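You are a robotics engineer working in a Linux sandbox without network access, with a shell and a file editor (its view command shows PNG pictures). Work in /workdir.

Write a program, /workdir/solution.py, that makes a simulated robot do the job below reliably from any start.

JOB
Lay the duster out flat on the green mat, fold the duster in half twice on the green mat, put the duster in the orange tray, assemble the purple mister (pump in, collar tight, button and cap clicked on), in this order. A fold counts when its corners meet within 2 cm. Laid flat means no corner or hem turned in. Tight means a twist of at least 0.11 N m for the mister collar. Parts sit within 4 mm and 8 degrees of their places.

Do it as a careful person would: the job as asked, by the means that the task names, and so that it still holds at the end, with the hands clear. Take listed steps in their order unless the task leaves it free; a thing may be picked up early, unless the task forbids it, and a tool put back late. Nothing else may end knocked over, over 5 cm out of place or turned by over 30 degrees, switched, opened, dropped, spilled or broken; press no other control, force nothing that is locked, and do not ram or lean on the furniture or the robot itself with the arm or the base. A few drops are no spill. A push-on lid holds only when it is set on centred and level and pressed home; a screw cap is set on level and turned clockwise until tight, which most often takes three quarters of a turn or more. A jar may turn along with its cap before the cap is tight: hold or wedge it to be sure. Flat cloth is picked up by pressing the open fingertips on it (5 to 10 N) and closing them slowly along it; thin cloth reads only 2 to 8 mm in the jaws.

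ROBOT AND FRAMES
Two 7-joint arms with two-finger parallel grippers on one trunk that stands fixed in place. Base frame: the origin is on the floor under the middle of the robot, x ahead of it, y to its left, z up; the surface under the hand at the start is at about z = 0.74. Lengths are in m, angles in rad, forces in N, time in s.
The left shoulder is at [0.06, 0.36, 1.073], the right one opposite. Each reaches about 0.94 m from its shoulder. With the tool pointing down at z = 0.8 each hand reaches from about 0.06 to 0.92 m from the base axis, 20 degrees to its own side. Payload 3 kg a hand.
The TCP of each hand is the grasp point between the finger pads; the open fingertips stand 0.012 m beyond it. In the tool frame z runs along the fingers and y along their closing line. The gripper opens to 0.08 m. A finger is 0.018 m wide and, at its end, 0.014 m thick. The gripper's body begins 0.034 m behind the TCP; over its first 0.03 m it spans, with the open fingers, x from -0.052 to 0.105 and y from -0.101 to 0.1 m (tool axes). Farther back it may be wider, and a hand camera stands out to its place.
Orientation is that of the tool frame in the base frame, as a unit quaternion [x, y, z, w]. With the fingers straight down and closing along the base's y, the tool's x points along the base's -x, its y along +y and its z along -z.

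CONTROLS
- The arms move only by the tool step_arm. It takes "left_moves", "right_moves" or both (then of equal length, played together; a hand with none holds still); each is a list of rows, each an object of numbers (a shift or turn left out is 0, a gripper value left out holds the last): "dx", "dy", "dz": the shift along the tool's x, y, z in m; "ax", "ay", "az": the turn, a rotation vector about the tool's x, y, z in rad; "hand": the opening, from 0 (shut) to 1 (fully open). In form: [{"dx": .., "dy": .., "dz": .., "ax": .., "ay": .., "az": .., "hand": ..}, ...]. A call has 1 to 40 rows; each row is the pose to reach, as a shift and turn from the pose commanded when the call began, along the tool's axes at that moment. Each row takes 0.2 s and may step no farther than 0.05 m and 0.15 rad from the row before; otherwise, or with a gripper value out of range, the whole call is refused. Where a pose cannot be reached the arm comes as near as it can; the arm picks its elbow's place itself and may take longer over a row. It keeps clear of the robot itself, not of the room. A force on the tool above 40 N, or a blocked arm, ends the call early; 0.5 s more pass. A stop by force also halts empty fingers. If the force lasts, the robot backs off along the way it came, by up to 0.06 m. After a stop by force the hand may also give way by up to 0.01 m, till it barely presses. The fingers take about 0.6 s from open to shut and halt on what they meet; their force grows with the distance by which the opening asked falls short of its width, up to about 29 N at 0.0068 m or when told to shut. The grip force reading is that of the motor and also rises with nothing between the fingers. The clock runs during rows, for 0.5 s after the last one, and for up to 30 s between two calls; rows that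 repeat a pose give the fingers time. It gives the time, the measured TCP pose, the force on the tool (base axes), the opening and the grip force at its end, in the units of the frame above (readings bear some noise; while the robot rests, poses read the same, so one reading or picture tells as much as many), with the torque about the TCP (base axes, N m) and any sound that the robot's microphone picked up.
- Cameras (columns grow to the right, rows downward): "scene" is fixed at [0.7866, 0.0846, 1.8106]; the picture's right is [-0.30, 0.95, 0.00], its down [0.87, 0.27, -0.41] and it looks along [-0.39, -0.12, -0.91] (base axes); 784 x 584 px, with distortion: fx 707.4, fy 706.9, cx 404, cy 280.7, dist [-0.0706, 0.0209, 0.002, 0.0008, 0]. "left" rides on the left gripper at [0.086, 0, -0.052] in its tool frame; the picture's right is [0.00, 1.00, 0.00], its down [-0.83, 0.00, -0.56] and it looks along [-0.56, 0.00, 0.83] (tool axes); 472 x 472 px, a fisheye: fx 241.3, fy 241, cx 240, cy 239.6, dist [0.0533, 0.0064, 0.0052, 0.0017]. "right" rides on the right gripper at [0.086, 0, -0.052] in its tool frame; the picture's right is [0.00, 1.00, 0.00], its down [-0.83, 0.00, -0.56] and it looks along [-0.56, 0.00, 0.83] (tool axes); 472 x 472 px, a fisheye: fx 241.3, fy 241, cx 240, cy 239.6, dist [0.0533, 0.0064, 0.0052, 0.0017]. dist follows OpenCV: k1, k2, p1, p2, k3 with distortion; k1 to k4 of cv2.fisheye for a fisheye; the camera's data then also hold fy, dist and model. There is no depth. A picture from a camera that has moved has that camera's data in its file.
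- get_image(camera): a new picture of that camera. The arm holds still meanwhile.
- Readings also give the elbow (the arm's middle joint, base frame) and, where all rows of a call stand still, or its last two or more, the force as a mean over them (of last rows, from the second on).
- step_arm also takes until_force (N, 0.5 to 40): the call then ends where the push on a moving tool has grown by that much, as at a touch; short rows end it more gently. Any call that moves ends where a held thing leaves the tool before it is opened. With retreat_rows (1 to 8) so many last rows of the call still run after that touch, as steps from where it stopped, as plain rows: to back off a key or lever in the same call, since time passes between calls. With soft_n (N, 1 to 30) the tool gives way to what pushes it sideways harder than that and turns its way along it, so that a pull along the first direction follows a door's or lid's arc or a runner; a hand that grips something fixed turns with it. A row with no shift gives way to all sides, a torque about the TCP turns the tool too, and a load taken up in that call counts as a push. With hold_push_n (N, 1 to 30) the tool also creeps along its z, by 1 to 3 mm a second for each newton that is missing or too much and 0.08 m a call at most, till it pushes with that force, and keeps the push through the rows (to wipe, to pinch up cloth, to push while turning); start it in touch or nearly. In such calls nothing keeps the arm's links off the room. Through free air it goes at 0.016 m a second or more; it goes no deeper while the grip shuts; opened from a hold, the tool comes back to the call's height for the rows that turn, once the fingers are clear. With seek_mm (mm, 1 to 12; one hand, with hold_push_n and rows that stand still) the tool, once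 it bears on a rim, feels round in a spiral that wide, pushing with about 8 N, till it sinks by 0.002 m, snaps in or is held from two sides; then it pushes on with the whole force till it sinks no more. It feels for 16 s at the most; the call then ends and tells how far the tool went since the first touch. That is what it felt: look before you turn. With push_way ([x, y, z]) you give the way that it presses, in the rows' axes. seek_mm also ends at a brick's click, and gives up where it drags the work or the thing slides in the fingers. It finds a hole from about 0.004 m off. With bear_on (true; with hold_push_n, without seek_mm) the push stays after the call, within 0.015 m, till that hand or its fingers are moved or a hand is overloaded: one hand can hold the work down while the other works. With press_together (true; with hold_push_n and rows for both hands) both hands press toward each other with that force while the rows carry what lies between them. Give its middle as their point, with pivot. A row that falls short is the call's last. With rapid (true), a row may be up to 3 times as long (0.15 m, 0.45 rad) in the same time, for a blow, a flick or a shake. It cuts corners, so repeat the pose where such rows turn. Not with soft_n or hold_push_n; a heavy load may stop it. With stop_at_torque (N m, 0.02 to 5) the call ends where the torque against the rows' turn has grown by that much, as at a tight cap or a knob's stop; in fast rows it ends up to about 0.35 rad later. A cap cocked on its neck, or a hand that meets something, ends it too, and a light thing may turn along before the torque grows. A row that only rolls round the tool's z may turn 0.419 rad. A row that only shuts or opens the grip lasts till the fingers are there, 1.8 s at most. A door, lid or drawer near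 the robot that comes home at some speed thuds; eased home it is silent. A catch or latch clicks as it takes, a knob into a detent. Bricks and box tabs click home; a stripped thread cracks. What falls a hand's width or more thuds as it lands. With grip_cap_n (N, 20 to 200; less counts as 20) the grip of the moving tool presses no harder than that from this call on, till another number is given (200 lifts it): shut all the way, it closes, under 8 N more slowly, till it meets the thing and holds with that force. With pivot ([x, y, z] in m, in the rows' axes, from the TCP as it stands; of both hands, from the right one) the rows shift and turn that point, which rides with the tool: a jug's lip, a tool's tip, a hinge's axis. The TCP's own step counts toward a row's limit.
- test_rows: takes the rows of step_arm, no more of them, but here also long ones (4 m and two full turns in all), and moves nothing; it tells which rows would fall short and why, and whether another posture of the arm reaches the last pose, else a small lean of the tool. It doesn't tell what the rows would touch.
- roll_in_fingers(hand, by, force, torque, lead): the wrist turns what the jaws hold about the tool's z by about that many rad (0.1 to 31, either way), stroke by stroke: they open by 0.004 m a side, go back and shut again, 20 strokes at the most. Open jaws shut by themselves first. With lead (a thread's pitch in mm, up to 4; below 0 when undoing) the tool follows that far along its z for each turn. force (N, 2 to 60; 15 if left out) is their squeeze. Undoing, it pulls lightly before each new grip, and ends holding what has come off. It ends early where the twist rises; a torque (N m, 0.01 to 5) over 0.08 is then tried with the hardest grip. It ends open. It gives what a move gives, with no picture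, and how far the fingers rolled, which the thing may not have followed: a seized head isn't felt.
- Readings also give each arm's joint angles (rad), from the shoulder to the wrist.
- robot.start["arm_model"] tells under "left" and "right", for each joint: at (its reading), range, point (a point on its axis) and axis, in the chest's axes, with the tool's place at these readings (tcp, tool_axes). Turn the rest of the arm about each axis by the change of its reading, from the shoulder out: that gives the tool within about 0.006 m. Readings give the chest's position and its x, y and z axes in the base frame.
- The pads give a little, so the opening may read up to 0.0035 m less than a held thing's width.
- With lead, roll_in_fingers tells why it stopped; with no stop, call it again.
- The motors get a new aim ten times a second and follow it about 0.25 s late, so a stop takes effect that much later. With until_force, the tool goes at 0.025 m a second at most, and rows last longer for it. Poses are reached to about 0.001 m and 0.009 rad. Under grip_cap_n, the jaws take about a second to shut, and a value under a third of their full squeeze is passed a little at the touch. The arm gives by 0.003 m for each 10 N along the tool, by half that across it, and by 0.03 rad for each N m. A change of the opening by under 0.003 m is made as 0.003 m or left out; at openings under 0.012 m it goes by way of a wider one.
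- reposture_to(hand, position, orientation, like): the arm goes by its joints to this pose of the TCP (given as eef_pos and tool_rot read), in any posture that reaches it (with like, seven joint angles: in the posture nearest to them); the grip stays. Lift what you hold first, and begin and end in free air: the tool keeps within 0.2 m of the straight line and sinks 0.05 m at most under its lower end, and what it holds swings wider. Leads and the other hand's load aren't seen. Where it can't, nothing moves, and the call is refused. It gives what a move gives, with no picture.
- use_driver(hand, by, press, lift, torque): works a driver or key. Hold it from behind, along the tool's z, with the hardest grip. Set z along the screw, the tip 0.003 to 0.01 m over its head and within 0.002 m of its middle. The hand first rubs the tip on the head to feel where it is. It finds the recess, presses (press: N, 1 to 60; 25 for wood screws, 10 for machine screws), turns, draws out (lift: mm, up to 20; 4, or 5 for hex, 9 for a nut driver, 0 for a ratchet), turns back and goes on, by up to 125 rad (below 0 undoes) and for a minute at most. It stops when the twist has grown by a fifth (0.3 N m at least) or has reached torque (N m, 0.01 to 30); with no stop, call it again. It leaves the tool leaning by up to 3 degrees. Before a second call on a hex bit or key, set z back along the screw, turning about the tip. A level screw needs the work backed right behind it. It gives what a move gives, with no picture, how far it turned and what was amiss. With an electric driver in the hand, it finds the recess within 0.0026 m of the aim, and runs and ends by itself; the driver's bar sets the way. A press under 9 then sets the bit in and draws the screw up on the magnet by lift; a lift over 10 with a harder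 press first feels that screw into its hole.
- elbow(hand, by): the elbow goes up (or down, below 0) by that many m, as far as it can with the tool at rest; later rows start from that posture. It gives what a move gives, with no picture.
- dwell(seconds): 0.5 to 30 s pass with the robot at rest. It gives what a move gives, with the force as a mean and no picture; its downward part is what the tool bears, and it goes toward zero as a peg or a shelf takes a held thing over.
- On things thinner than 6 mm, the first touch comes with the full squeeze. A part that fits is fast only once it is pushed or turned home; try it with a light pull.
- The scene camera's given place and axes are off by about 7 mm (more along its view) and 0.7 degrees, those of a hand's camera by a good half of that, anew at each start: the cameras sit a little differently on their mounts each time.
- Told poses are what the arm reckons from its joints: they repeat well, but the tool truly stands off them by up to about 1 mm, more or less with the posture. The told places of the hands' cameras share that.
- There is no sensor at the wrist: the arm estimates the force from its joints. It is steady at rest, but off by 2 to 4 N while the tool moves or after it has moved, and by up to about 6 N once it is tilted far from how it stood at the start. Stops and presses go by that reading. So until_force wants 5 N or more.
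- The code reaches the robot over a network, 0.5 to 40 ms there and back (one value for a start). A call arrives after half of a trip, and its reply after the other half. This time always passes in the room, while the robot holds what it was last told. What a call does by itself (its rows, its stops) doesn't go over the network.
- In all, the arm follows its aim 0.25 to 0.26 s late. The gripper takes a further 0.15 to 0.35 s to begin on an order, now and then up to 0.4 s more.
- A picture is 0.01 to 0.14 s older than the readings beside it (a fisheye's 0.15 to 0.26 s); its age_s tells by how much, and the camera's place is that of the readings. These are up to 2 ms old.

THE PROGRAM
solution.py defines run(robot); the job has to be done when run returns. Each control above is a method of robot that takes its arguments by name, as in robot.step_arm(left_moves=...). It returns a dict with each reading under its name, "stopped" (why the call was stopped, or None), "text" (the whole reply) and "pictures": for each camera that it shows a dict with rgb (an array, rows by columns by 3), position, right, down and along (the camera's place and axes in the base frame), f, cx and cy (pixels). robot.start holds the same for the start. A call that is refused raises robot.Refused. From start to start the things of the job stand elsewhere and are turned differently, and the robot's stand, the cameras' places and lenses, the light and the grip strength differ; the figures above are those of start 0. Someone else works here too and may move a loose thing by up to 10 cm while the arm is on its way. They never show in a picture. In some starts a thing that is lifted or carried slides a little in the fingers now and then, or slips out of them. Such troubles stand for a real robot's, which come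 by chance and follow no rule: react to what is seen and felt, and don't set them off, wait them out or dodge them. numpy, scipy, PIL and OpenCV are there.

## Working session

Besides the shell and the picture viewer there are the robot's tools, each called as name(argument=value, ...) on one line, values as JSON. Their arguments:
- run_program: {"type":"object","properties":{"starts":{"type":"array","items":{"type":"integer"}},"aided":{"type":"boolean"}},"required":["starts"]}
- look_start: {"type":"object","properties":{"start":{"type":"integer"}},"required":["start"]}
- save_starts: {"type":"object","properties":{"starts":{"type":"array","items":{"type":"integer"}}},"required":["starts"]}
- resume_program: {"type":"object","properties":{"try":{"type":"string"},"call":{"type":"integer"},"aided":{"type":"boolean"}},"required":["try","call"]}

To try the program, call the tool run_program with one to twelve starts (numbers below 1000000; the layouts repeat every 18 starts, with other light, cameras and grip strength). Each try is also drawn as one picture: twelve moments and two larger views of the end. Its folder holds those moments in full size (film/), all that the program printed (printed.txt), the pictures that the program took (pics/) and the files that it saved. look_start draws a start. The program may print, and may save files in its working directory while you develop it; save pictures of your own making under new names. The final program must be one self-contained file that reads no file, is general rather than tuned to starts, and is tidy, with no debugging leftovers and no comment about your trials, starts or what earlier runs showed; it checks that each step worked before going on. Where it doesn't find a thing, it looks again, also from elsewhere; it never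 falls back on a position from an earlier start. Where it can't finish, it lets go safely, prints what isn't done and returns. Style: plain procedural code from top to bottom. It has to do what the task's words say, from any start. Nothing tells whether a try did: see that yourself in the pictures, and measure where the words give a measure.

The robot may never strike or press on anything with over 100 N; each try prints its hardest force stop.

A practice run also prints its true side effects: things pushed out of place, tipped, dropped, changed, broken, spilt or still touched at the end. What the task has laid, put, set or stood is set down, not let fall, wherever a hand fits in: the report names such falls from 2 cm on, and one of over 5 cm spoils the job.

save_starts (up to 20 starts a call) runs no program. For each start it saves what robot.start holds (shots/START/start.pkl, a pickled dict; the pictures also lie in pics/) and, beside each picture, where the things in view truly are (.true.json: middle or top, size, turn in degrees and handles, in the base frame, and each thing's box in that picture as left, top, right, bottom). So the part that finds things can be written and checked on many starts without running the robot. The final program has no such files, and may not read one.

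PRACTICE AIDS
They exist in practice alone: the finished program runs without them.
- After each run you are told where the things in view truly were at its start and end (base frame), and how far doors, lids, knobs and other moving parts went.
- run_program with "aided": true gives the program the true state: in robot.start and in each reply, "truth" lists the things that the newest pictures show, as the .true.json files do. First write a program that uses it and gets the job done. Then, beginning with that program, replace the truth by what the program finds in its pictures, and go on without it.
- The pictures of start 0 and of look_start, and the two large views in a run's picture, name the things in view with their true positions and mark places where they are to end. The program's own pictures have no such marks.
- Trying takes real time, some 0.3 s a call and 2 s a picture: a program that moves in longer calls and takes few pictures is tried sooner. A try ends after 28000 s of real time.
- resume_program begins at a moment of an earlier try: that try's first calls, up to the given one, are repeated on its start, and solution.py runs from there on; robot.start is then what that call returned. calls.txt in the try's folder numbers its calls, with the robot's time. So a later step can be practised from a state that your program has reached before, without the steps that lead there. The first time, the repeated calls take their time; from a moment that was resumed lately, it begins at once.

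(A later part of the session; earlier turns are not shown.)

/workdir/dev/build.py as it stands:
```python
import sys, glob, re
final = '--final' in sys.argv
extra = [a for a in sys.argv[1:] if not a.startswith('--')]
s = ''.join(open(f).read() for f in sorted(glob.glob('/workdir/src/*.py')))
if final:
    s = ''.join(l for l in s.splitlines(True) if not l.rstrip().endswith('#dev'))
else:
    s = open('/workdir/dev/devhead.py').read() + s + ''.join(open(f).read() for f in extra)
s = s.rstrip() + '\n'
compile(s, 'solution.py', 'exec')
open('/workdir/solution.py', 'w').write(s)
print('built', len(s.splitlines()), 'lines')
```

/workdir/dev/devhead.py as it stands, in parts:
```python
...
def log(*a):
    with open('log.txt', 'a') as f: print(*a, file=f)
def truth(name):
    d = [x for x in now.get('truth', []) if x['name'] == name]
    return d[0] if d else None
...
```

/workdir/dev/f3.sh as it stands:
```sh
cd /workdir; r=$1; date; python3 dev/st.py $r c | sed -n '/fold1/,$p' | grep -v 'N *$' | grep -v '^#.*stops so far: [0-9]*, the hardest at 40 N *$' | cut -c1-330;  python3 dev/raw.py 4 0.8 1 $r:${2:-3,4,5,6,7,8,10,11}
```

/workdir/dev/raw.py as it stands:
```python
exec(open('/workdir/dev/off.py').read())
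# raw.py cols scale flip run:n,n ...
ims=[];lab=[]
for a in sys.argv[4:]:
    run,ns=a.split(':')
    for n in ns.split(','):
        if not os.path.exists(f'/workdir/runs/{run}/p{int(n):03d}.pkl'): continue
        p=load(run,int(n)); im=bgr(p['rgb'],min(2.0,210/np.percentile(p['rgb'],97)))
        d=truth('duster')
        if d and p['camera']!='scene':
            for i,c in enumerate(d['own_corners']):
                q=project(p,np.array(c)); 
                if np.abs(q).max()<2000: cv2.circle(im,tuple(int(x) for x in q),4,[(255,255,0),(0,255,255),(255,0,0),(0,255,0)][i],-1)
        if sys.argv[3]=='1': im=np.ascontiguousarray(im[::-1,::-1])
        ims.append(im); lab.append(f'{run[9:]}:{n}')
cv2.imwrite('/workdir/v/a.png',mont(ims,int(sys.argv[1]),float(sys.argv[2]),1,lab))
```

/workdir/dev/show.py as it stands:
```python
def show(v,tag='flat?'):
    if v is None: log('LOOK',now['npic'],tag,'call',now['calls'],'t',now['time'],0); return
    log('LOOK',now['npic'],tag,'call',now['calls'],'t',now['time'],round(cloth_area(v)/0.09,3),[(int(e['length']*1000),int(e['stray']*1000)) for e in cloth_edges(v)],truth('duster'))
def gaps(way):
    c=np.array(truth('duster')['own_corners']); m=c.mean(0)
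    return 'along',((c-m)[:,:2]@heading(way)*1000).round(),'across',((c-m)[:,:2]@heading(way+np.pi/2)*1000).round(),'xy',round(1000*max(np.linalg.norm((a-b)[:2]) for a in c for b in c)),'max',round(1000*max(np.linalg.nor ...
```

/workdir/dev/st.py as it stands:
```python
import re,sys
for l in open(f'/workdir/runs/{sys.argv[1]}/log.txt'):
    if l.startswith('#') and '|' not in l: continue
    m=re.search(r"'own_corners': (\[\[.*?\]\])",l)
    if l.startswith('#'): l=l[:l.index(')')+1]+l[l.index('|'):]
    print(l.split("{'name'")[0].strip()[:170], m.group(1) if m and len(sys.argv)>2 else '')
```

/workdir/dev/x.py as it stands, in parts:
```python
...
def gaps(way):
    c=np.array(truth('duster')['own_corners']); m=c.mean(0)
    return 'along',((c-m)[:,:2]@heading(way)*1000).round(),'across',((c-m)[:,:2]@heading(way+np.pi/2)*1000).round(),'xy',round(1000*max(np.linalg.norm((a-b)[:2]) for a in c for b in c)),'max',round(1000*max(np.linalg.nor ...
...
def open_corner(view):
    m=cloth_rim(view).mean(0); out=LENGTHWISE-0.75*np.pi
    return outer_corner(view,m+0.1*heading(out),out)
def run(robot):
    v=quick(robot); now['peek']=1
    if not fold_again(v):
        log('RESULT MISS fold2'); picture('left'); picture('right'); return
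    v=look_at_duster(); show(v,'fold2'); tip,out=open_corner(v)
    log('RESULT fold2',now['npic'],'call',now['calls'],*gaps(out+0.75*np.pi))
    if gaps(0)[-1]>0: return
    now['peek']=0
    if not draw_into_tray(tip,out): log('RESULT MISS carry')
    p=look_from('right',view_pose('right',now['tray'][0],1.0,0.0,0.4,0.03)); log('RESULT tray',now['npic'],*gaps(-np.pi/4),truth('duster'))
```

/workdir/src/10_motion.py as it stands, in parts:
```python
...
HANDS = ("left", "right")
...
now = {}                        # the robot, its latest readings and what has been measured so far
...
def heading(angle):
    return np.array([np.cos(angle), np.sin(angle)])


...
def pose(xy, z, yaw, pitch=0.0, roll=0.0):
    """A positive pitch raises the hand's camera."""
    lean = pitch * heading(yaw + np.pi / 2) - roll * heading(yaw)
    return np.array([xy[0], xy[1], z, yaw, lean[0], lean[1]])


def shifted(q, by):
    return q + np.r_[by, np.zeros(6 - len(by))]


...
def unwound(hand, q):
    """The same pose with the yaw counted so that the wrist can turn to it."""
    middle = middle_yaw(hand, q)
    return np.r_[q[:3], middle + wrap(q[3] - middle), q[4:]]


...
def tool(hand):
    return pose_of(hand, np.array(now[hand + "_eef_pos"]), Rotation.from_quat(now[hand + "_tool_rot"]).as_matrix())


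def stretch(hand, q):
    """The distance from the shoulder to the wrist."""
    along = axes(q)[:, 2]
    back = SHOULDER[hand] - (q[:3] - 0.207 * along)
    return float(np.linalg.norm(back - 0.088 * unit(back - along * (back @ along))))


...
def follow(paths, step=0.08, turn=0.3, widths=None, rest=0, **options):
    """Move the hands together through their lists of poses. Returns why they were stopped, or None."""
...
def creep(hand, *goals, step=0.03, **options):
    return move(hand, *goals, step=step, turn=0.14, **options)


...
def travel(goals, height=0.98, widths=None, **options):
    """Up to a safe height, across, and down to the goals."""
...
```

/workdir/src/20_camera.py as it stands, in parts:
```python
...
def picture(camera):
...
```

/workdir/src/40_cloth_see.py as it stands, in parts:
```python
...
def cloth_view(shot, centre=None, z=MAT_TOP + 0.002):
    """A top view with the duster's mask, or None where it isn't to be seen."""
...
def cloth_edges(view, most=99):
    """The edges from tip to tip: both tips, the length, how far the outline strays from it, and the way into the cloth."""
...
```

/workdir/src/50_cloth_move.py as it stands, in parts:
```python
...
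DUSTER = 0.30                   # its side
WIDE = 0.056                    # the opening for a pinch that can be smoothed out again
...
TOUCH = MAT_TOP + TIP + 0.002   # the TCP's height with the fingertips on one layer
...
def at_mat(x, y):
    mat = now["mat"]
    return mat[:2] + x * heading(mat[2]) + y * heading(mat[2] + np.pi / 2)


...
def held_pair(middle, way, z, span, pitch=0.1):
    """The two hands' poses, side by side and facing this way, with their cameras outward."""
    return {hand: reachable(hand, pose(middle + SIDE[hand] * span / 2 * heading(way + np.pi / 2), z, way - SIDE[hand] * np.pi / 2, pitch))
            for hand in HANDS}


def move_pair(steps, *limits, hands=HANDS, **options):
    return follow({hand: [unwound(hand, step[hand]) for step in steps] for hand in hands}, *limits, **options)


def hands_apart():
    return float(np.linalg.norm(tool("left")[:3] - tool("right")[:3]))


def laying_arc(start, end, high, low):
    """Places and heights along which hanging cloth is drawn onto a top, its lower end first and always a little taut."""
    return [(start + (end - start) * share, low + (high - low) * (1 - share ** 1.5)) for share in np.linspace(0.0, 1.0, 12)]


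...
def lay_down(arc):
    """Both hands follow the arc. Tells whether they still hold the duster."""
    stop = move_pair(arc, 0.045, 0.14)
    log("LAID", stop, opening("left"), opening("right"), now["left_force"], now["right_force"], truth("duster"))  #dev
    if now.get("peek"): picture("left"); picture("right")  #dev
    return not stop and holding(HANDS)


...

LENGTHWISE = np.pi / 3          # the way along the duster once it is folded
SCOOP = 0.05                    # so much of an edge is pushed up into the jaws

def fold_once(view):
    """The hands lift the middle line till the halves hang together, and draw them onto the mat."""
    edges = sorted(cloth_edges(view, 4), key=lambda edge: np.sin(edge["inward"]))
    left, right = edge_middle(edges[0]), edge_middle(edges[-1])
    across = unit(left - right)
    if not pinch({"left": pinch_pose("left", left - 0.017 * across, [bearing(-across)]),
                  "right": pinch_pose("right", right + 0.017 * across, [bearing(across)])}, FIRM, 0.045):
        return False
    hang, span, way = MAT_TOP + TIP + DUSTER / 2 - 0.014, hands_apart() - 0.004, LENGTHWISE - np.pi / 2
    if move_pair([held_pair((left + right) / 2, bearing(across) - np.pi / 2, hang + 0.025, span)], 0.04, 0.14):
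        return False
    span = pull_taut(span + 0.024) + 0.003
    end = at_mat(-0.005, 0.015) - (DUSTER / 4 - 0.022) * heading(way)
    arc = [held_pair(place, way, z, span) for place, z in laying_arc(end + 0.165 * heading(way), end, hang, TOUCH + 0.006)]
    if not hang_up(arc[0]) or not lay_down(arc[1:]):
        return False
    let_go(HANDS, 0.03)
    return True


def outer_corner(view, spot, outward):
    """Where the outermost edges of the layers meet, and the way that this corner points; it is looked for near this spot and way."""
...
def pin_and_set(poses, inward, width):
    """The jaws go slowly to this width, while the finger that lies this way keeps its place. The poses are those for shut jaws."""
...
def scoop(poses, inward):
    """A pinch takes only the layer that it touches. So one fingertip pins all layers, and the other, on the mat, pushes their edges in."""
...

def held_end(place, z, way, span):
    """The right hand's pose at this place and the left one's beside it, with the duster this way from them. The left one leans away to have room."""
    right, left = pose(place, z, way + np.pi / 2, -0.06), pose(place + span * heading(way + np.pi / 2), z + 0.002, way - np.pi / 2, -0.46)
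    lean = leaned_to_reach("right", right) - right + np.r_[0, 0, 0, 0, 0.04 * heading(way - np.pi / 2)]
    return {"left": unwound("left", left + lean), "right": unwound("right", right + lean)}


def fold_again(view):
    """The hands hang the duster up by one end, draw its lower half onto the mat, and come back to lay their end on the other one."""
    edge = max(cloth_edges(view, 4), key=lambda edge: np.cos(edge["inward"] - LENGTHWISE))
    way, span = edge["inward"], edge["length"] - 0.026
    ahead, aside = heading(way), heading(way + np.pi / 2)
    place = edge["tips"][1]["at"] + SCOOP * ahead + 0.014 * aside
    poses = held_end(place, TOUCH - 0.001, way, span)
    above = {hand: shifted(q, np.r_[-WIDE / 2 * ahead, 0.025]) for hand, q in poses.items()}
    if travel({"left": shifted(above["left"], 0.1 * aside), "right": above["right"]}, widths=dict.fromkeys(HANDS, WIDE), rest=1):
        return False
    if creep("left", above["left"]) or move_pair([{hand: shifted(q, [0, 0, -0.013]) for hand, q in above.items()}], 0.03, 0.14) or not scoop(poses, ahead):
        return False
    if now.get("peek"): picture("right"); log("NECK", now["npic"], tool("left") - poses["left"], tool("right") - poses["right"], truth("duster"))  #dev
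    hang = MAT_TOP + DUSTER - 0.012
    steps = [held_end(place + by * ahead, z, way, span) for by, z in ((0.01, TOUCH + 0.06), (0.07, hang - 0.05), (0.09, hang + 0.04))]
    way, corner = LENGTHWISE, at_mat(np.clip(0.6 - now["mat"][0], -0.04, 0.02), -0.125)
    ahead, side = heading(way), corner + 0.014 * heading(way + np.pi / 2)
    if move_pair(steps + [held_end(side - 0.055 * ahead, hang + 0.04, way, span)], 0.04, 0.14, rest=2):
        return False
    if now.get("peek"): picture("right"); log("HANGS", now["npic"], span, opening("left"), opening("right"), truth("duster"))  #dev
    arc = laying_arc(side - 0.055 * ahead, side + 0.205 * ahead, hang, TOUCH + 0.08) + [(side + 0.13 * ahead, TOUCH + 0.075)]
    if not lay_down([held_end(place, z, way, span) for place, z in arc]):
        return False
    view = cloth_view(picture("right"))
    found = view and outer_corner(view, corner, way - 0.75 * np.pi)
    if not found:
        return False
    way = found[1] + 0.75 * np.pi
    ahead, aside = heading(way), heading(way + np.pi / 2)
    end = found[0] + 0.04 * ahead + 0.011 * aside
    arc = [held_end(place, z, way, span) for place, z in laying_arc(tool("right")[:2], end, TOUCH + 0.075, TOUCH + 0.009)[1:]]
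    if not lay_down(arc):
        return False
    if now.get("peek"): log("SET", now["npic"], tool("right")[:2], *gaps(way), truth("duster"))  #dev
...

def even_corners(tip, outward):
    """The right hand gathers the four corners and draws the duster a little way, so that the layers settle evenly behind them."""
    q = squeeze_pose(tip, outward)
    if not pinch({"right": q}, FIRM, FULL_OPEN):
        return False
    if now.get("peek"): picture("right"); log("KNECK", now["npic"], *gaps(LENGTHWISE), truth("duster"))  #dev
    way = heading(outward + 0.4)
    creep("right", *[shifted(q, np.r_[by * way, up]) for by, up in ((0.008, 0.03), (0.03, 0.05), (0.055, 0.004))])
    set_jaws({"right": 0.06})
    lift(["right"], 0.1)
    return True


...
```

View /workdir/v/a.png

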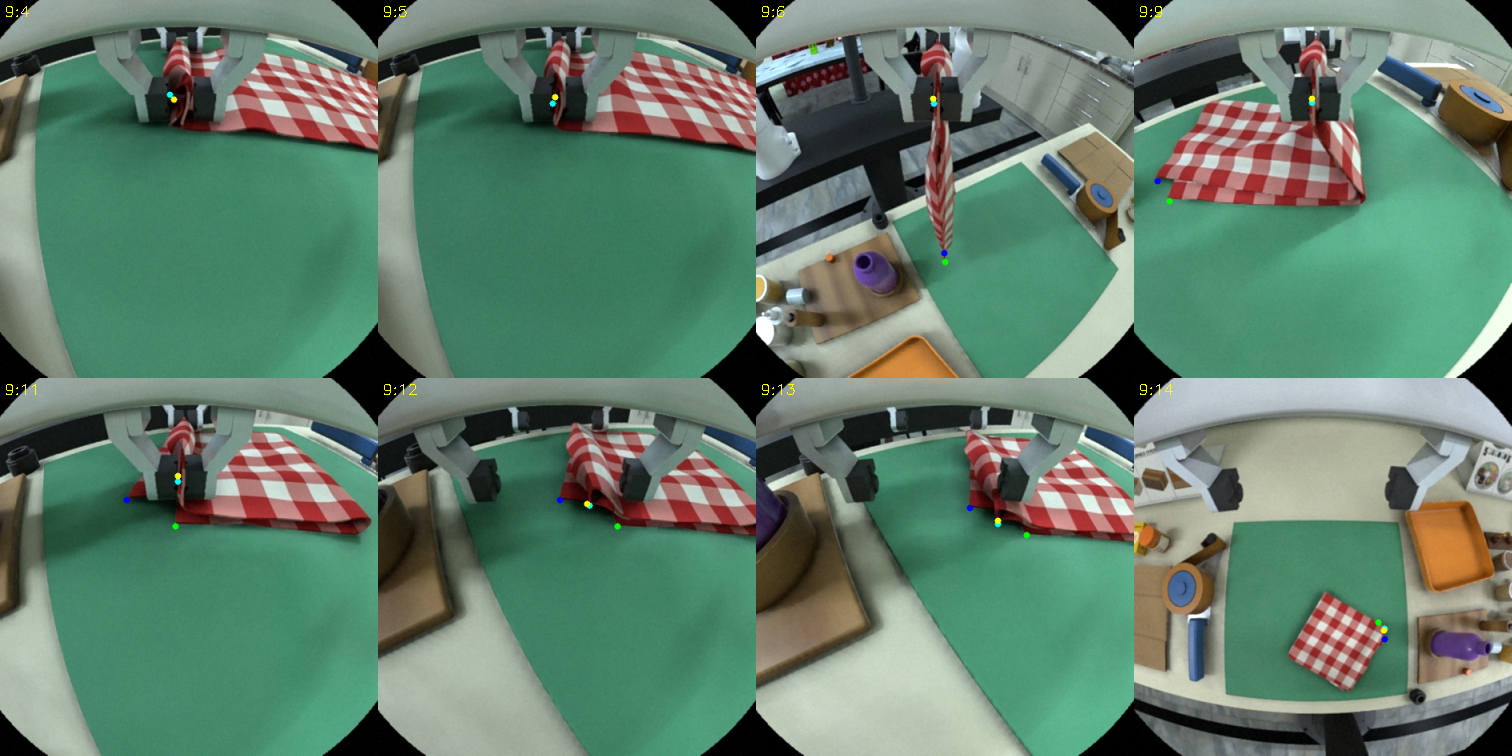

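```bash
cd /workdir; ls runs | tail -32 | tr '\n' ' '; ls dev/old50*; grep -n "def fold_again" -A42 dev/old50d.py | cut -c1-200 | head -70
```

```text
050_start9 051_start9 052_start14 053_start9 054_start9 055_start9 056_start9 057_start9 058_start9 059_start9 060_start9 061_start9 062_start9 063_start9 064_start9 065_start9 066_start9 067_start9 068_start9 069_start9 070_start9 071_start9 072_start9 073_start9 074_start9 075_start9 076_start9 077_start9 078_start9 079_start9 080_start9 081_start9 dev/old50.py
dev/old50b.py
dev/old50c.py
dev/old50d.py
dev/old50e.py
dev/old50f.py
406:def fold_again(view):
407-    """A pinch takes only the layer that it touches. So the left fingertips land on the strip by which the lower layer sticks out."""
408-    left, right, across = middle_line(view, -np.pi / 4)
409-    back = 0.004 * heading(bearing(across) + np.pi / 2)
410-    poses = {"left": pinch_pose("left", left + back - 0.0115 * across, [bearing(-across)], (-0.25,)),
411-             "right": pinch_pose("right", right + back + 0.012 * across, [bearing(across)], (-0.33,))}
412-    middle = at_mat(np.clip(now["tray"][0][0] - now["mat"][0] - 0.17, -0.03, 0.05), -0.02)
413-    way = bearing(now["tray"][0] - middle) + np.pi / 4
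414-    if not pinch(poses, FIRM, 0.045):
415-        return False
416-    if now.get("peek"): picture("left"); picture("right"); log("NECK", now["npic"], truth("duster"))  #dev
417-    return hang_and_lay(middle, way, way, (-0.25, -0.33), 4)
418-
419-
420-# ---------------------------------------------------------------- the tray
421-
422-TRAY_SIDE, TRAY_RIM, TRAY_FLOOR = 0.21, 0.775, 0.744
423-
424-
425-def look_for_tray():
426-    """The tray's middle and turn, or None."""
427-    spots = [at_mat(0.12, -0.3), at_mat(0.0, -0.5), at_mat(0.15, -0.55), at_mat(0.1, 0.0)]
428-    for _ in range(6):
429-        spot = spots.pop(0) if spots else None
430-        if spot is None:
431-            break
432-        view = top_view(look_from("right", view_pose("right", spot, 1.15, 0.0, 0.28, 0.07)), spot, 0.4, TRAY_RIM, 0.002)
433-        red, blue, _ = tints(view["rgb"])
434-        for patch in patches(opened((red > 0.28) & (blue < -0.55) & view["seen"], 4), 1500)[:1]:
435-            box = to_world(view, cv2.boxPoints(cv2.minAreaRect(outline(patch))))
436-            log("TRAYBOX", now["npic"], box.mean(0), np.linalg.norm(box - np.roll(box, 1, 0), axis=1), truth("duster tray"))  #dev
437-            if np.abs(np.linalg.norm(box - np.roll(box, 1, 0), axis=1) - TRAY_SIDE).max() < 0.014:
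438-                return box.mean(0), wrap(4 * bearing(box[1] - box[0])) / 4
439-            spots.insert(0, box.mean(0))
440-    return None
441-
442-
443-def off_tray(points):
444-    """How far outside the tray's rim these points lie."""
445-    middle, turn = now["tray"]
446-    return np.maximum(*(np.abs((points[..., :2] - middle) @ heading(turn + side)) for side in (0.0, np.pi / 2))) - TRAY_SIDE / 2
447-
448-
```

```bash
cd /workdir; cat dev/e37.py | cut -c1-220; grep -n "def fold_again" -A40 dev/old50e.py | cut -c1-200 | head -60; bash dev/f3.sh 076_start9 3,4,5,6,7,8,9,10 | cut -c1-300
```

```text
def quick(robot):
    begin(robot); restore('050_start%d'%start_number(),12)
    now['tray']=(np.array([0.7646,-0.209]),0.157); now['bottle']=np.array([0.5408,-0.1372,0.874,0.0,0.0,1.0])
    v=cloth_view(picture('left')); show(v)
    fold_once(v)
    v=look_at_duster(); show(v,'fold1')
    return v
SQUEEZE = 0.02
def tip_near(hand, spot, within=0.03):
    view = cloth_view(picture(hand))
    tips = [] if view is None else [tip for tip in cloth_tips(view) if np.linalg.norm(tip["at"] - spot) < within]
    log("TIP", now["npic"], hand, spot, [(t["at"], round(t["angle"], 2), round(t["blunt"], 4)) for t in tips], truth("duster"))
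    return min(tips, key=lambda tip: np.linalg.norm(tip["at"] - spot), default=None)
def held_corners(place, z, way, span, trail):
    """The left hand's pose at this place, and the right one's beside it, farther along the cloth in the direction trail."""
    beside = place - span * heading(way + np.pi / 2) + 0.01 * np.cos(trail) * heading(way)
    return {"left": reachable("left", pose(place, z, way - 0.95, -0.2)),
            "right": reachable("right", pose(beside, z + 0.01 * np.sin(trail), way + np.pi / 2, -0.33))}
def fold_again(view):
    edges = sorted(cloth_edges(view, 4), key=lambda edge: np.cos(edge["inward"] + np.pi / 4))
    way, (opened_tip, closed_tip), far = edges[-1]["inward"], edges[-1]["tips"], edges[0]["tips"][1]["at"]
    ahead, aside = heading(way), heading(way + np.pi / 2)
    left = unwound("left", pose(opened_tip["at"] + SQUEEZE * heading(way - np.pi / 4), TOUCH - 0.0005, way - 0.83, 0.02))
    right = unwound("right", pose(closed_tip["at"] + 0.012 * ahead + 0.013 * aside, TOUCH + 0.0015, way + np.pi / 2, -0.46))
    travel({"left": shifted(left, [0, 0, 0.04]), "right": shifted(right, np.r_[-0.1 * aside, 0.03])}, widths={"left": 0.072, "right": 0.036}, rest=1)
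    log("COME", creep("right", shifted(right, [0, 0, 0.02]), shifted(right, [0, 0, 0.01])), creep("left", shifted(left, [0, 0, 0.012])))
    if not close_on({"left": left, "right": right}, FIRM, 0.05):
        return False
    picture("left"); picture("right"); log("NECK", now["npic"], tool("left")[:3], tool("right")[:3], truth("duster"))
    span, start = (tool("left") - tool("right"))[:2] @ aside - 0.003, tool("left")[:2]
    follow({"left": [unwound("left", pose(left[:2] + 0.005 * ahead, TOUCH + 0.025, way - 0.9, -0.15))], "right": [shifted(right, np.r_[0.005 * ahead, 0.012])]}, 0.02, 0.1)
    end = far - 0.012 * ahead - 0.014 * aside
    arc = [held_corners(start + (end - start) * share, TOUCH + up, way, span, trail) for share, up, trail in ((0.1, 0.06, -0.9), (0.3, 0.11, -1.4), (0.5, 0.13, -1.6), (0.62, 0.125, -1.9))]
    if not lay_down(arc):
        return False
    tip = tip_near("left", far, 0.03)
    if tip is not None:
        end = tip["at"] - 0.012 * ahead - 0.014 * aside
    arc = [held_corners(start + (end - start) * share, TOUCH + up, way, span, trail) for share, up, trail in ((0.75, 0.1, -2.2), (0.9, 0.06, -2.6), (1.0, 0.022, -3.0))]
    if not lay_down(arc):
        return False
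    log("SET", now["npic"], *gaps(way), truth("duster"))
    set_jaws({"left": 0.04, "right": 0.04}, 2)
    picture("left"); picture("right"); log("OPEN", now["npic"], *gaps(way), truth("duster"))
    follow({hand: [shifted(tool(hand), np.r_[0.005 * ahead, -0.006]), shifted(tool(hand), np.r_[0.05 * heading(way + 0.5 * (hand == "left")), -0.008])] for hand in HANDS}, 0.015, 0.14)
    picture("left"); picture("right"); log("SWEPT", now["npic"], *gaps(way), truth("duster"))
    follow({hand: [shifted(tool(hand), [0, 0, 0.05]), shifted(tool(hand), np.r_[SIDE[hand] * 0.06 * aside, 0.1])] for hand in HANDS}, 0.04, 0.14)
    return True
def run(robot):
    v=quick(robot); now['peek']=1
    if not fold_again(v):
        log('RESULT MISS fold2'); picture('left'); return
    v=look_at_duster(); show(v,'fold2')
    log('RESULT fold2',now['npic'],'call',now['calls'],*gaps(-np.pi/4))
408:def fold_again(view):
409-    """A pinch takes only the layer that it touches. So the left fingertips push the upper layer back from the open edge,
410-    and rock over onto the strip of the lower one that this lays bare."""
411-    left, right, across = middle_line(view, -np.pi / 4)
412-    back = 0.001 * heading(bearing(across) + np.pi / 2)
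413-    pushing = [pinch_pose("left", left + back - inside * across, [bearing(-across)], (pitch,))
414-               for inside, pitch in ((0.005, 0.3), (0.027, 0.3), (0.022, 0.0), (0.016, -0.3))]
415-    fold = pinch_pose("right", right + back + 0.015 * across, [bearing(across)], (-0.33,))
416-    middle = at_mat(np.clip(now["tray"][0][0] - now["mat"][0] - 0.17, -0.03, 0.05), -0.02)
417-    way = bearing(now["tray"][0] - middle) + np.pi / 4
418-    if any(q is None for q in pushing + [fold]):
419-        return False
420-    if travel({"left": shifted(pushing[0], [0, 0, 0.04]), "right": shifted(fold, np.r_[-0.08 * across, 0.05])}, widths=dict.fromkeys(HANDS, 0.05), rest=1):
421-        return False
422-    creep("left", shifted(pushing[0], [0, 0, 0.012]))
423-    follow({"left": [shifted(q, [0, 0, -0.001]) for q in pushing]}, 0.005, 0.1)
424-    if now.get("peek"): picture("left"); log("PUSH", now["npic"], tool("left"), pushing[-1], now["left_force"], truth("duster"))  #dev
425-    creep("right", shifted(fold, [0, 0, 0.02]), shifted(fold, [0, 0, 0.012]))
426-    if not close_on({"left": shifted(tool("left"), [0, 0, -0.001]), "right": shifted(fold, [0, 0, -0.001])}, FIRM, 0.05):
427-        return False
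428-    if now.get("peek"): picture("left"); picture("right"); log("NECK", now["npic"], truth("duster"))  #dev
429-    return hang_and_lay(middle, way, way, (-0.3, -0.33), 4)
430-
431-
432-# ---------------------------------------------------------------- the tray
433-
434-TRAY_SIDE, TRAY_RIM, TRAY_FLOOR = 0.21, 0.775, 0.744
435-
436-
437-def look_for_tray():
438-    """The tray's middle and turn, or None."""
439-    spots = [at_mat(0.12, -0.3), at_mat(0.0, -0.5), at_mat(0.15, -0.55), at_mat(0.1, 0.0)]
440-    for _ in range(6):
441-        spot = spots.pop(0) if spots else None
442-        if spot is None:
443-            break
444-        view = top_view(look_from("right", view_pose("right", spot, 1.15, 0.0, 0.28, 0.07)), spot, 0.4, TRAY_RIM, 0.002)
445-        red, blue, _ = tints(view["rgb"])
446-        for patch in patches(opened((red > 0.28) & (blue < -0.55) & view["seen"], 4), 1500)[:1]:
447-            box = to_world(view, cv2.boxPoints(cv2.minAreaRect(outline(patch))))
448-            log("TRAYBOX", now["npic"], box.mean(0), np.linalg.norm(box - np.roll(box, 1, 0), axis=1), truth("duster tray"))  #dev
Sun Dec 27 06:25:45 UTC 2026
LOOK 2 fold1 call 22 t 267.3 0.521 [(154, 2), (305, 2), (151, 4), (305, 2)] [[0.761, 0.068, 0.75], [0.758, 0.067, 0.748], [0.545, 0.274, 0.744], [0.551, 0.275, 0.749]]
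COME None None 
PINCH -0.002 [('left', 0.7557, 0.0027, 1.3), ('right', 0.7601, 0.0037, 5.0)] 
NECK 4 [0.5468 0.2605 0.7557] [0.4596 0.176  0.7601] [[0.745, 0.076, 0.745], [0.746, 0.065, 0.749], [0.547, 0.265, 0.748], [0.547, 0.266, 0.759]]
LAID None 0.0027 0.0024 [-3.0, -0.5, -0.8] [-0.1, 1.8, -0.6] [[0.745, 0.076, 0.745], [0.746, 0.065, 0.749], [0.671, 0.142, 0.874], [0.672, 0.143, 0.885]]
TIP 7 left [0.76495585 0.06624751] [(array([0.75833683, 0.06443798]), 1.55, np.float64(0.0094))] [[0.745, 0.076, 0.745], [0.746, 0.065, 0.749], [0.671, 0.142, 0.873], [0.672, 0.143, 0.885]]
LAID None 0.0027 0.0024 [-2.6, 0.0, 0.6] [1.7, 0.7, -0.2] [[0.747, 0.073, 0.747], [0.746, 0.064, 0.749], [0.741, 0.066, 0.771], [0.742, 0.068, 0.783]]
SET 9 along [-2.  4. -1. -2.] across [ 6. -1. -3. -1.] max 37 [[0.747, 0.073, 0.747], [0.746, 0.064, 0.749], [0.741, 0.066, 0.771], [0.742, 0.068, 0.783]]
OPEN 11 along [-5.  1.  0.  4.] across [ 6.  1. -7. -1.] max 32 [[0.747, 0.073, 0.746], [0.748, 0.065, 0.745], [0.742, 0.06, 0.757], [0.749, 0.061, 0.776]]
SWEPT 13 along [-17. -10.   7.  20.] across [  7.   2.  -0. -10.] max 57 [[0.747, 0.073, 0.746], [0.748, 0.065, 0.745], [0.758, 0.051, 0.759], [0.761, 0.035, 0.786]]
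LOOK 14 fold2 call 53 t 299.2 0.267 [(150, 3), (148, 6), (157, 4), (156, 2)] [[0.747, 0.073, 0.746], [0.748, 0.065, 0.745], [0.751, 0.05, 0.769], [0.755, 0.041, 0.785]]
RESULT fold2 14 call 53 along [-13.  -7.   6.  15.] across [ 9.  4. -5. -8.] max 51 
```

View /workdir/v/a.png

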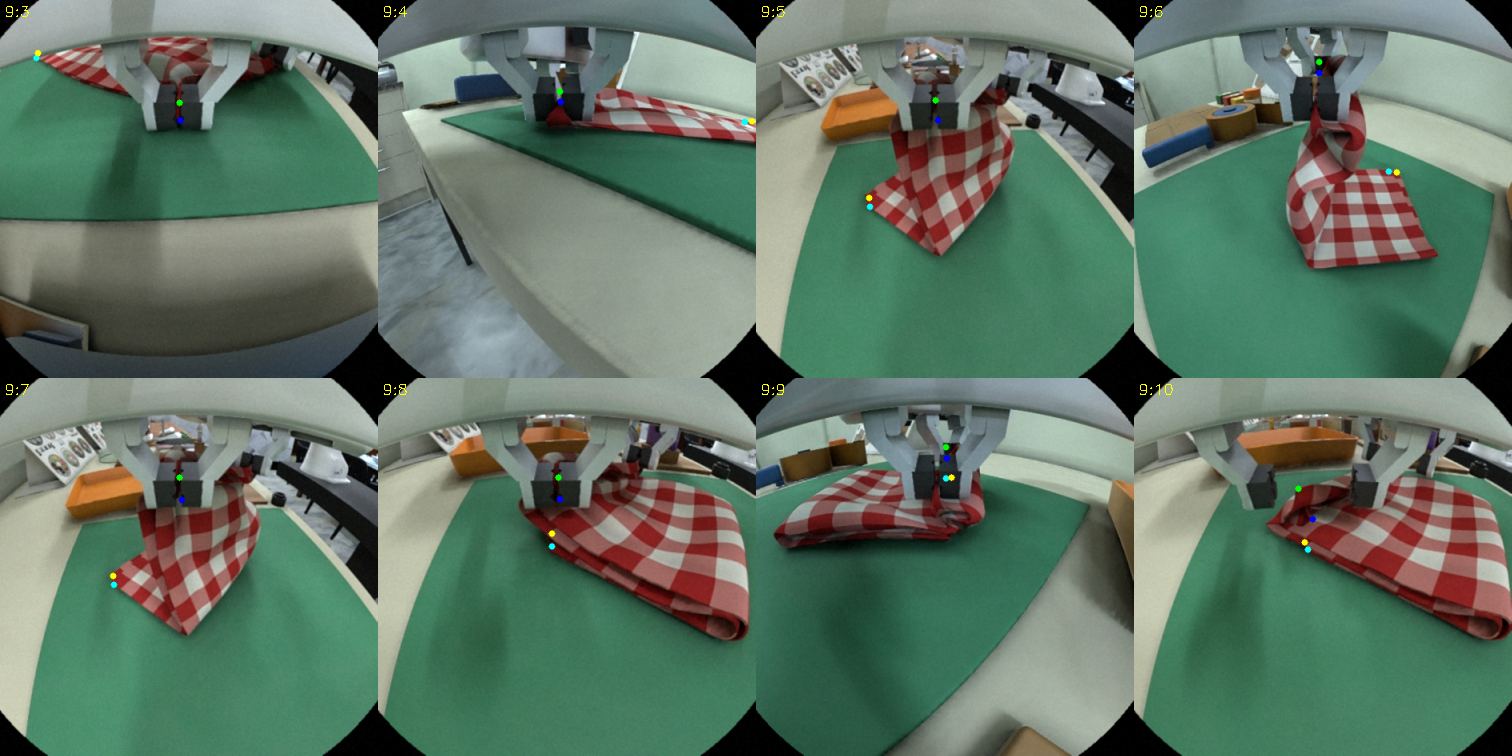

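```bash
cd /workdir; cp src/50_cloth_move.py dev/old50g.py; python3 - <<'E'
s=open('src/50_cloth_move.py').read()
s=s.replace("LENGTHWISE = np.pi / 3 ","LENGTHWISE = -np.pi / 6").replace("SCOOP = 0.05 ","SCOOP = 0.042")
s=s.replace("hands_apart() - 0.004, LENGTHWISE - np.pi / 2","hands_apart() - 0.004, LENGTHWISE + np.pi / 2")
s=s.replace("""    end = at_mat(-0.005, 0.015) - (DUSTER / 4 - 0.022) * heading(way)
    arc = [held_pair(place, way, z, span) for place, z in laying_arc(end + 0.165 * heading(way), end,""","""    end = at_mat(np.clip(0.55 - now["mat"][0], -0.02, 0.02), -0.02) + (DUSTER / 4 - 0.022) * heading(way)
    arc = [held_pair(place, way, z, span) for place, z in laying_arc(end - 0.165 * heading(way), end,""")
a=s.index("def held_end("); b=s.index("def even_corners(")
s=s[:a]+'''def held_end(place, z, way, span):
    """The right hand's pose at this place and the left one's beside it, both facing this way. The left one leans away to have room."""
    poses = {"right": pose(place, z, way + np.pi / 2, -0.06), "left": pose(place + span * heading(way + np.pi / 2), z + 0.002, way - np.pi / 2, -0.46)}
    for lean in np.arange(0.04, 0.4, 0.02):
        leaned = {hand: unwound(hand, shifted(q, np.r_[0, 0, 0, 0, lean * heading(way - np.pi / 2)])) for hand, q in poses.items()}
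        if all(stretch(hand, q) < 0.695 for hand, q in leaned.items()):
            break
    return leaned


def fold_again(view):
    """The hands take the near end, both layers of it, and lay it over onto the far end."""
    edges = sorted(cloth_edges(view, 4), key=lambda edge: np.cos(edge["inward"] - LENGTHWISE))
    way, span, corner = edges[-1]["inward"], edges[-1]["length"] - 0.026, edges[0]["tips"][0]["at"]
    ahead, aside = heading(way), heading(way + np.pi / 2)
    start = edges[-1]["tips"][1]["at"] + SCOOP * ahead + 0.014 * aside
    poses = held_end(start, TOUCH - 0.001, way, span)
    above = {hand: shifted(q, np.r_[-WIDE / 2 * ahead, 0.025]) for hand, q in poses.items()}
    if travel({"left": shifted(above["left"], 0.1 * aside), "right": above["right"]}, widths=dict.fromkeys(HANDS, WIDE), rest=1):
        return False
    if creep("left", above["left"]) or move_pair([{hand: shifted(q, [0, 0, -0.013]) for hand, q in above.items()}], 0.03, 0.14) or not scoop(poses, ahead):
        return False
    if now.get("peek"): picture("right"); log("NECK", now["npic"], tool("left") - poses["left"], tool("right") - poses["right"], truth("duster"))  #dev
    line = corner - 0.028 * ahead + 0.01 * aside - start
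    if not lay_down([held_end(start + share * line, TOUCH + up, way, span) for share, up in ((0.02, 0.03), (0.12, 0.07), (0.3, 0.098), (0.5, 0.105), (0.65, 0.1))]):
        return False
    view = cloth_view(picture("right"))
    found = view and outer_corner(view, corner, way - np.pi / 4)
    if not found:
        return False
    way = found[1] + np.pi / 4
    ahead, aside = heading(way), heading(way + np.pi / 2)
    line = found[0] - 0.028 * ahead + 0.01 * aside - start
    arc = [held_end(start + share * line, TOUCH + up, way, span) for share, up in ((0.78, 0.082), (0.9, 0.055), (0.98, 0.025), (1.0, 0.009))]
    if not lay_down(arc):
        return False
    if now.get("peek"): log("SET", now["npic"], tool("right")[:2], *gaps(way), truth("duster"))  #dev
    pin_and_set(arc[-1], -ahead, 0.06)
    if now.get("peek"): picture("right"); log("OPEN", now["npic"], now["right_force"], *gaps(way), truth("duster"))  #dev
    follow({hand: [shifted(tool(hand), np.r_[by * ahead, up]) for by, up in ((0.002, 0.004), (0.02, 0.005))] for hand in HANDS}, 0.01, 0.14)
    if now.get("peek"): picture("right"); log("SWEPT", now["npic"], now["right_force"], *gaps(way), truth("duster"))  #dev
    follow({"left": [shifted(tool("left"), [0, 0, 0.04]), shifted(tool("left"), np.r_[0.13 * heading(way + 2.0), 0.1])],
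            "right": [shifted(tool("right"), [0, 0, 0.04]), shifted(tool("right"), [0, 0, 0.1])]}, 0.04, 0.14)
    return True


'''+s[b:]
open('src/50_cloth_move.py','w').write(s)
e=open('dev/e39.py').read().replace("out=LENGTHWISE-0.75*np.pi","out=LENGTHWISE-0.25*np.pi").replace("gaps(out+0.75*np.pi)","gaps(out+0.25*np.pi)")
open('dev/e40.py','w').write(e)
E
cat dev/show.py dev/mh.py dev/e40.py > dev/x.py; python3 dev/build.py dev/x.py
```

```text
built 1935 lines
```

resume_program(try="050_start9", call=153, aided=true)

```text
start 9: the program ran to its end; ended at 274 s after 27 calls; force stops 1, the hardest at 40 N; side effects: parcel gun is still touched; picture: runs/082_start9/film.png
truly, at the start (base frame, m): duster middle [0.632, 0.084, 0.76], its own corners [[0.596, 0.028, 0.744], [0.551, 0.072, 0.774], [0.686, 0.109, 0.744], [0.741, 0.04, 0.744]], 24% lying open; green mat top [0.625, 0.118, 0.743], turned 90.0 degrees; duster tray top [0.766, -0.209, 0.744], turned -81.0 degrees; mister pump middle [0.559, -0.285, 0.817], turned -90.0 degrees; mister collar middle [0.422, -0.099, 0.752], turned 136.0 degrees; spray button middle [0.459, -0.221, 0.756], turned 178.0 degrees; mister cap middle [0.508, -0.305, 0.762], turned -110.0 degrees; salt pot middle [0.555, -0.375, 0.767], turned 90.0 degrees; turmeric pot middle [0.475, -0.375, 0.767], turned 90.0 degrees; coriander pot middle [0.635, -0.375, 0.767], turned 90.0 degrees; pepper pot middle [0.555, -0.457, 0.767], turned 90.0 degrees; cardamom pot middle [0.475, -0.457, 0.767], turned 90.0 degrees; mister bottle middle [0.54, -0.138, 0.81], turned -90.0 degrees; chilli pot middle [0.635, -0.457, 0.767], turned 90.0 degrees; mister board middle [0.525, -0.2, 0.786], turned -90.0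 degrees; cumin pot middle [0.715, -0.375, 0.767], turned 90.0 degrees
truly, at the end (base frame, m): duster middle [0.601, 0.09, 0.746], its own corners [[0.698, -0.042, 0.744], [0.696, -0.043, 0.745], [0.438, 0.101, 0.748], [0.437, 0.102, 0.744]], 51% lying open; green mat top [0.625, 0.118, 0.743], turned 90.0 degrees; duster tray top [0.766, -0.209, 0.744], turned -81.0 degrees; mister pump middle [0.559, -0.285, 0.817], turned -90.0 degrees; mister collar middle [0.422, -0.099, 0.752], turned 136.0 degrees; spray button middle [0.459, -0.221, 0.756], turned 178.0 degrees; mister cap middle [0.508, -0.305, 0.762], turned -110.0 degrees; blue tape gun middle [0.618, 0.389, 0.769], turned 0.0 degrees; brown carton right bottom flap middle [0.5, 0.54, 0.744], turned to -0.0 degrees (shut 90.0, open 0.0); mister bottle middle [0.54, -0.138, 0.81], turned -90.0 degrees; brown carton right top flap middle [0.67, 0.54, 0.744], turned to -0.0 degrees (shut 90.0, open 0.0); brown carton back wall middle [0.585, 0.57, 0.751], turned to 178.0 degrees (shut 90.0, open 0.0); brown carton back bottom flap middle [0.496, 0.57, 0.751], turned to 0.0 degrees (shut 90.0, open 0.0); brown carton back top flap middle [0.674, 0.57, 0.751], turned to 0.0 degrees (shut 90.0, open 0.0); mister board middle [0.525, -0.2, 0.786], turned -90.0 degrees; brown carton front bottom flap middle [0.496, 0.72, 0.742], turned to 0.0 degrees (shut 90.0, open 0.0)
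truly, parts that move: brown carton right wall turns from 90 (shut) to 0 (open) degrees: 2 at the start, 2 to 2 on the way, 2 at the end; brown carton right top flap turns from 90 (shut) to 0 (open) degrees: -0 at the start, -0 to -0 on the way, -0 at the end; brown carton right bottom flap turns from 90 (shut) to 0 (open) degrees: -0 at the start, -0 to -0 on the way, -0 at the end; brown carton back wall turns from 90 (shut) to 0 (open) degrees: 178 at the start, 178 to 178 on the way, 178 at the end; brown carton back bottom flap turns from 90 (shut) to 0 (open) degrees: 0 at the start, 0 to 0 on the way, 0 at the end; brown carton back top flap turns from 90 (shut) to 0 (open) degrees: 0 at the start, 0 to 0 on the way, 0 at the end; brown carton front bottom flap turns from 90 (shut) to 0 (open) degrees: 0 at the start, 0 to 0 on the way, 0 at the end
```

```bash
cd /workdir; bash dev/f3.sh 082_start9 2,4,5,8,10,11,12,13
```

```text
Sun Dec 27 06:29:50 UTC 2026
LOOK 2 fold1 call 22 t 266.0 0.515 [(304, 3), (151, 4), (307, 2), (151, 1)] [[0.698, -0.042, 0.744], [0.696, -0.043, 0.745], [0.438, 0.101, 0.748], [0.437, 0.102, 0.744]]
#25 t=274.0 (2s)| stops so far: 1, the hardest at 40 N stopped in row 4 (left hand): the force on the tool passed its limit at 40 N (the readings are from after the stop) 
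RESULT MISS fold2 
```

View /workdir/v/a.png

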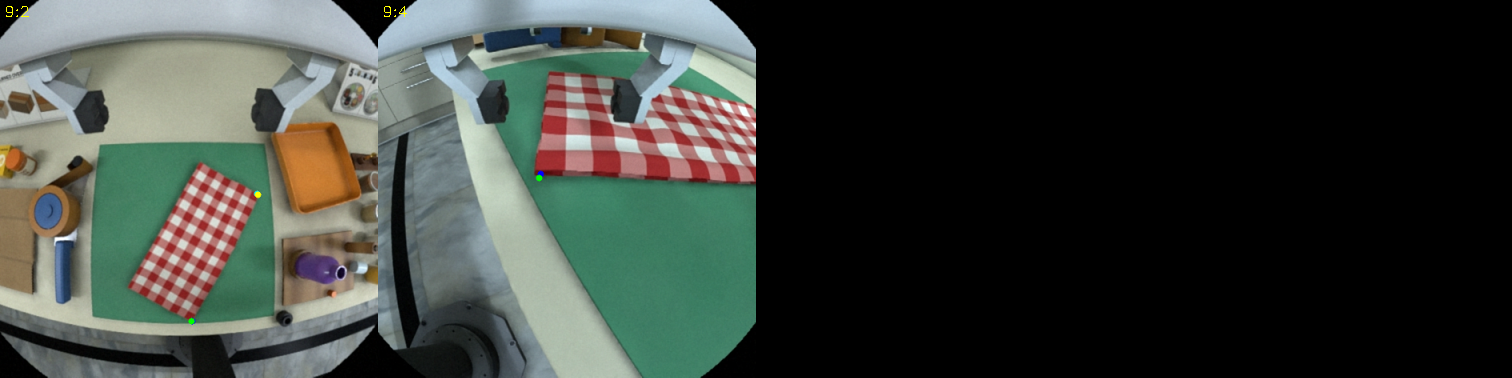

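```bash
cd /workdir; python3 - <<'E'
s=open('src/50_cloth_move.py').read()
s=s.replace("np.r_[-WIDE / 2 * ahead, 0.025])","np.r_[-WIDE / 2 * ahead, 0.08])").replace("shifted(q, [0, 0, -0.013]) for hand, q in above.items()","shifted(q, [0, 0, -0.068]) for hand, q in above.items()")
s=s.replace("""np.clip(0.55 - now["mat"][0], -0.02, 0.02), -0.02)""","""np.clip(0.58 - now["mat"][0], -0.006, 0.025), -0.02)""")
open('src/50_cloth_move.py','w').write(s)
E
cat dev/show.py dev/mh.py dev/e40.py > dev/x.py; python3 dev/build.py dev/x.py
```

```text
built 1935 lines
```

resume_program(try="050_start9", call=153, aided=true)

```text
start 9: the program ran to its end; ended at 303 s after 52 calls; force stops 0; side effects: none; picture: runs/083_start9/film.png
truly, at the start (base frame, m): duster middle [0.632, 0.084, 0.76], its own corners [[0.596, 0.028, 0.744], [0.551, 0.072, 0.774], [0.686, 0.109, 0.744], [0.741, 0.04, 0.744]], 24% lying open; green mat top [0.625, 0.118, 0.743], turned 90.0 degrees; duster tray top [0.766, -0.209, 0.744], turned -81.0 degrees; mister pump middle [0.559, -0.285, 0.817], turned -90.0 degrees; mister collar middle [0.422, -0.099, 0.752], turned 136.0 degrees; spray button middle [0.459, -0.221, 0.756], turned 178.0 degrees; mister cap middle [0.508, -0.305, 0.762], turned -110.0 degrees; salt pot middle [0.555, -0.375, 0.767], turned 90.0 degrees; turmeric pot middle [0.475, -0.375, 0.767], turned 90.0 degrees; coriander pot middle [0.635, -0.375, 0.767], turned 90.0 degrees; pepper pot middle [0.555, -0.457, 0.767], turned 90.0 degrees; cardamom pot middle [0.475, -0.457, 0.767], turned 90.0 degrees; mister bottle middle [0.54, -0.138, 0.81], turned -90.0 degrees; chilli pot middle [0.635, -0.457, 0.767], turned 90.0 degrees; mister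 board middle [0.525, -0.2, 0.786], turned -90.0 degrees; cumin pot middle [0.715, -0.375, 0.767], turned 90.0 degrees
truly, at the end (base frame, m): duster middle [0.687, 0.047, 0.749], its own corners [[0.712, -0.042, 0.744], [0.704, -0.042, 0.744], [0.721, -0.055, 0.752], [0.7, -0.041, 0.763]], 27% lying open; green mat top [0.625, 0.118, 0.743], turned 90.0 degrees; duster tray top [0.766, -0.209, 0.744], turned -81.0 degrees; mister pump middle [0.559, -0.285, 0.817], turned -90.0 degrees; mister collar middle [0.422, -0.099, 0.752], turned 136.0 degrees; spray button middle [0.459, -0.221, 0.756], turned 178.0 degrees; mister cap middle [0.508, -0.305, 0.762], turned -110.0 degrees; turmeric pot middle [0.475, -0.375, 0.767], turned 90.0 degrees; mister bottle middle [0.54, -0.138, 0.81], turned -90.0 degrees; salt pot middle [0.555, -0.375, 0.767], turned 90.0 degrees; cardamom pot middle [0.475, -0.457, 0.767], turned 90.0 degrees; mister board middle [0.525, -0.2, 0.786], turned -90.0 degrees; pepper pot middle [0.555, -0.457, 0.767], turned 90.0 degrees; coriander pot middle [0.635, -0.375, 0.767], turned 90.0 degrees; blue tape gun middle [0.618, 0.384, 0.769], turned 0.0 degrees; chilli pot middle [0.635, -0.457, 0.767], turned 90.0 degrees
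truly, parts that move: brown carton right wall turns from 90 (shut) to 0 (open) degrees: 2 at the start, 2 to 2 on the way, 2 at the end; brown carton right top flap turns from 90 (shut) to 0 (open) degrees: -0 at the start, -0 to -0 on the way, -0 at the end; brown carton right bottom flap turns from 90 (shut) to 0 (open) degrees: -0 at the start, -0 to -0 on the way, -0 at the end; brown carton back wall turns from 90 (shut) to 0 (open) degrees: 178 at the start, 178 to 178 on the way, 178 at the end; brown carton back bottom flap turns from 90 (shut) to 0 (open) degrees: 0 at the start, 0 to 0 on the way, 0 at the end; brown carton back top flap turns from 90 (shut) to 0 (open) degrees: 0 at the start, 0 to 0 on the way, 0 at the end
```

```bash
cd /workdir; bash dev/f3.sh 083_start9 3,4,5,8,10,11,12,13
```

```text
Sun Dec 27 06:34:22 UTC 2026
LOOK 2 fold1 call 22 t 264.1 0.514 [(306, 4), (147, 4), (307, 1), (150, 1)] [[0.712, -0.042, 0.744], [0.715, -0.042, 0.745], [0.453, 0.1, 0.748], [0.452, 0.101, 0.744]]
DOWN 3 [([0.0, 1.1, 2.7], [-0.21, -0.11, 0.0]), ([-0.1, 0.7, 5.8], [-0.12, 0.17, 0.29])] [[0.712, -0.042, 0.744], [0.714, -0.042, 0.745], [0.453, 0.1, 0.749], [0.452, 0.101, 0.744]]
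TENT 4 [([-3.8, 3.3, 6.7], 0.0128), ([-4.5, 3.3, 9.9], 0.0126)] [[0.712, -0.042, 0.744], [0.706, -0.041, 0.744], [0.477, 0.089, 0.747], [0.477, 0.09, 0.745]]
PINCH 0.0 [('right', 0.7576, 0.0091, 6.9), ('left', 0.7587, 0.0078, 10.5)] 
NECK 5 [-0.00502934  0.00397485  0.0007     -0.0009759  -0.00637279 -0.00340349] [-0.00630955  0.0038976   0.0016     -0.00205995 -0.00642925 -0.00148314] [[0.712, -0.042, 0.744], [0.706, -0.041, 0.744], [0.479, 0.088, 0.748], [0.479, 0.089, 0.745]]
LAID None 0.0072 0.0059 [-0.4, 1.6, 1.6] [-0.3, 0.4, -0.8] [[0.712, -0.042, 0.744], [0.706, -0.041, 0.744], [0.62, 0.005, 0.845], [0.621, 0.005, 0.838]]
CORNER 8 [ 0.71547321 -0.05051107] -1.29 (np.float64(0.0011694767303091604), array([ 0.70966854, -0.04734314]), np.float64(-1.32530844080976)) [[0.712, -0.042, 0.744], [0.706, -0.041, 0.744], [0.62, 0.005, 0.845], [0.621, 0.005, 0.838]]
LAID None 0.0072 0.0061 [-0.5, 2.1, 2.7] [0.2, -1.0, -0.5] [[0.712, -0.042, 0.744], [0.704, -0.041, 0.744], [0.686, -0.031, 0.759], [0.686, -0.032, 0.753]]
SET 10 [ 0.6909 -0.0248] along [ 16.   8. -12. -12.] across [ 3. -0. -1. -2.] xy 28 max 32 [[0.712, -0.042, 0.744], [0.704, -0.041, 0.744], [0.686, -0.031, 0.759], [0.686, -0.032, 0.753]]
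OPEN 11 [-0.2, 0.5, -2.1] along [  2.  -4.  17. -15.] across [ 4. -0. -3. -1.] xy 32 max 33 [[0.712, -0.042, 0.744], [0.704, -0.042, 0.744], [0.721, -0.055, 0.752], [0.695, -0.037, 0.761]]
#43 t=290.8 (6s)| left hand out of reach, approached as far as the arm can: row 3 (row 3: the arm is stretched; short by 0.01 m and 0.0 rad) 
SWEPT 12 [0.0, 0.8, -0.9] along [-1. -8. 13. -4.] across [ 4.  0. -2. -2.] xy 21 max 23 [[0.712, -0.042, 0.744], [0.704, -0.042, 0.744], [0.721, -0.055, 0.752], [0.707, -0.046, 0.758]]
LOOK 13 fold2 call 52 t 302.9 0.282 [(172, 4), (154, 10), (144, 3), (157, 5)] [[0.712, -0.042, 0.744], [0.704, -0.042, 0.744], [0.721, -0.055, 0.752], [0.7, -0.041, 0.763]]
CORNER 13 [ 0.71213738 -0.05490607] -1.31 (np.float64(0.0008818086899691002), array([ 0.72339731, -0.06546727]), np.float64(-1.2989969389957468)) [[0.712, -0.042, 0.744], [0.704, -0.042, 0.744], [0.721, -0.055, 0.752], [0.7, -0.041, 0.763]]
RESULT fold2 13 call 52 along [  1.  -6.  15. -10.] across [ 4.  0. -3. -1.] xy 25 max 28 
```

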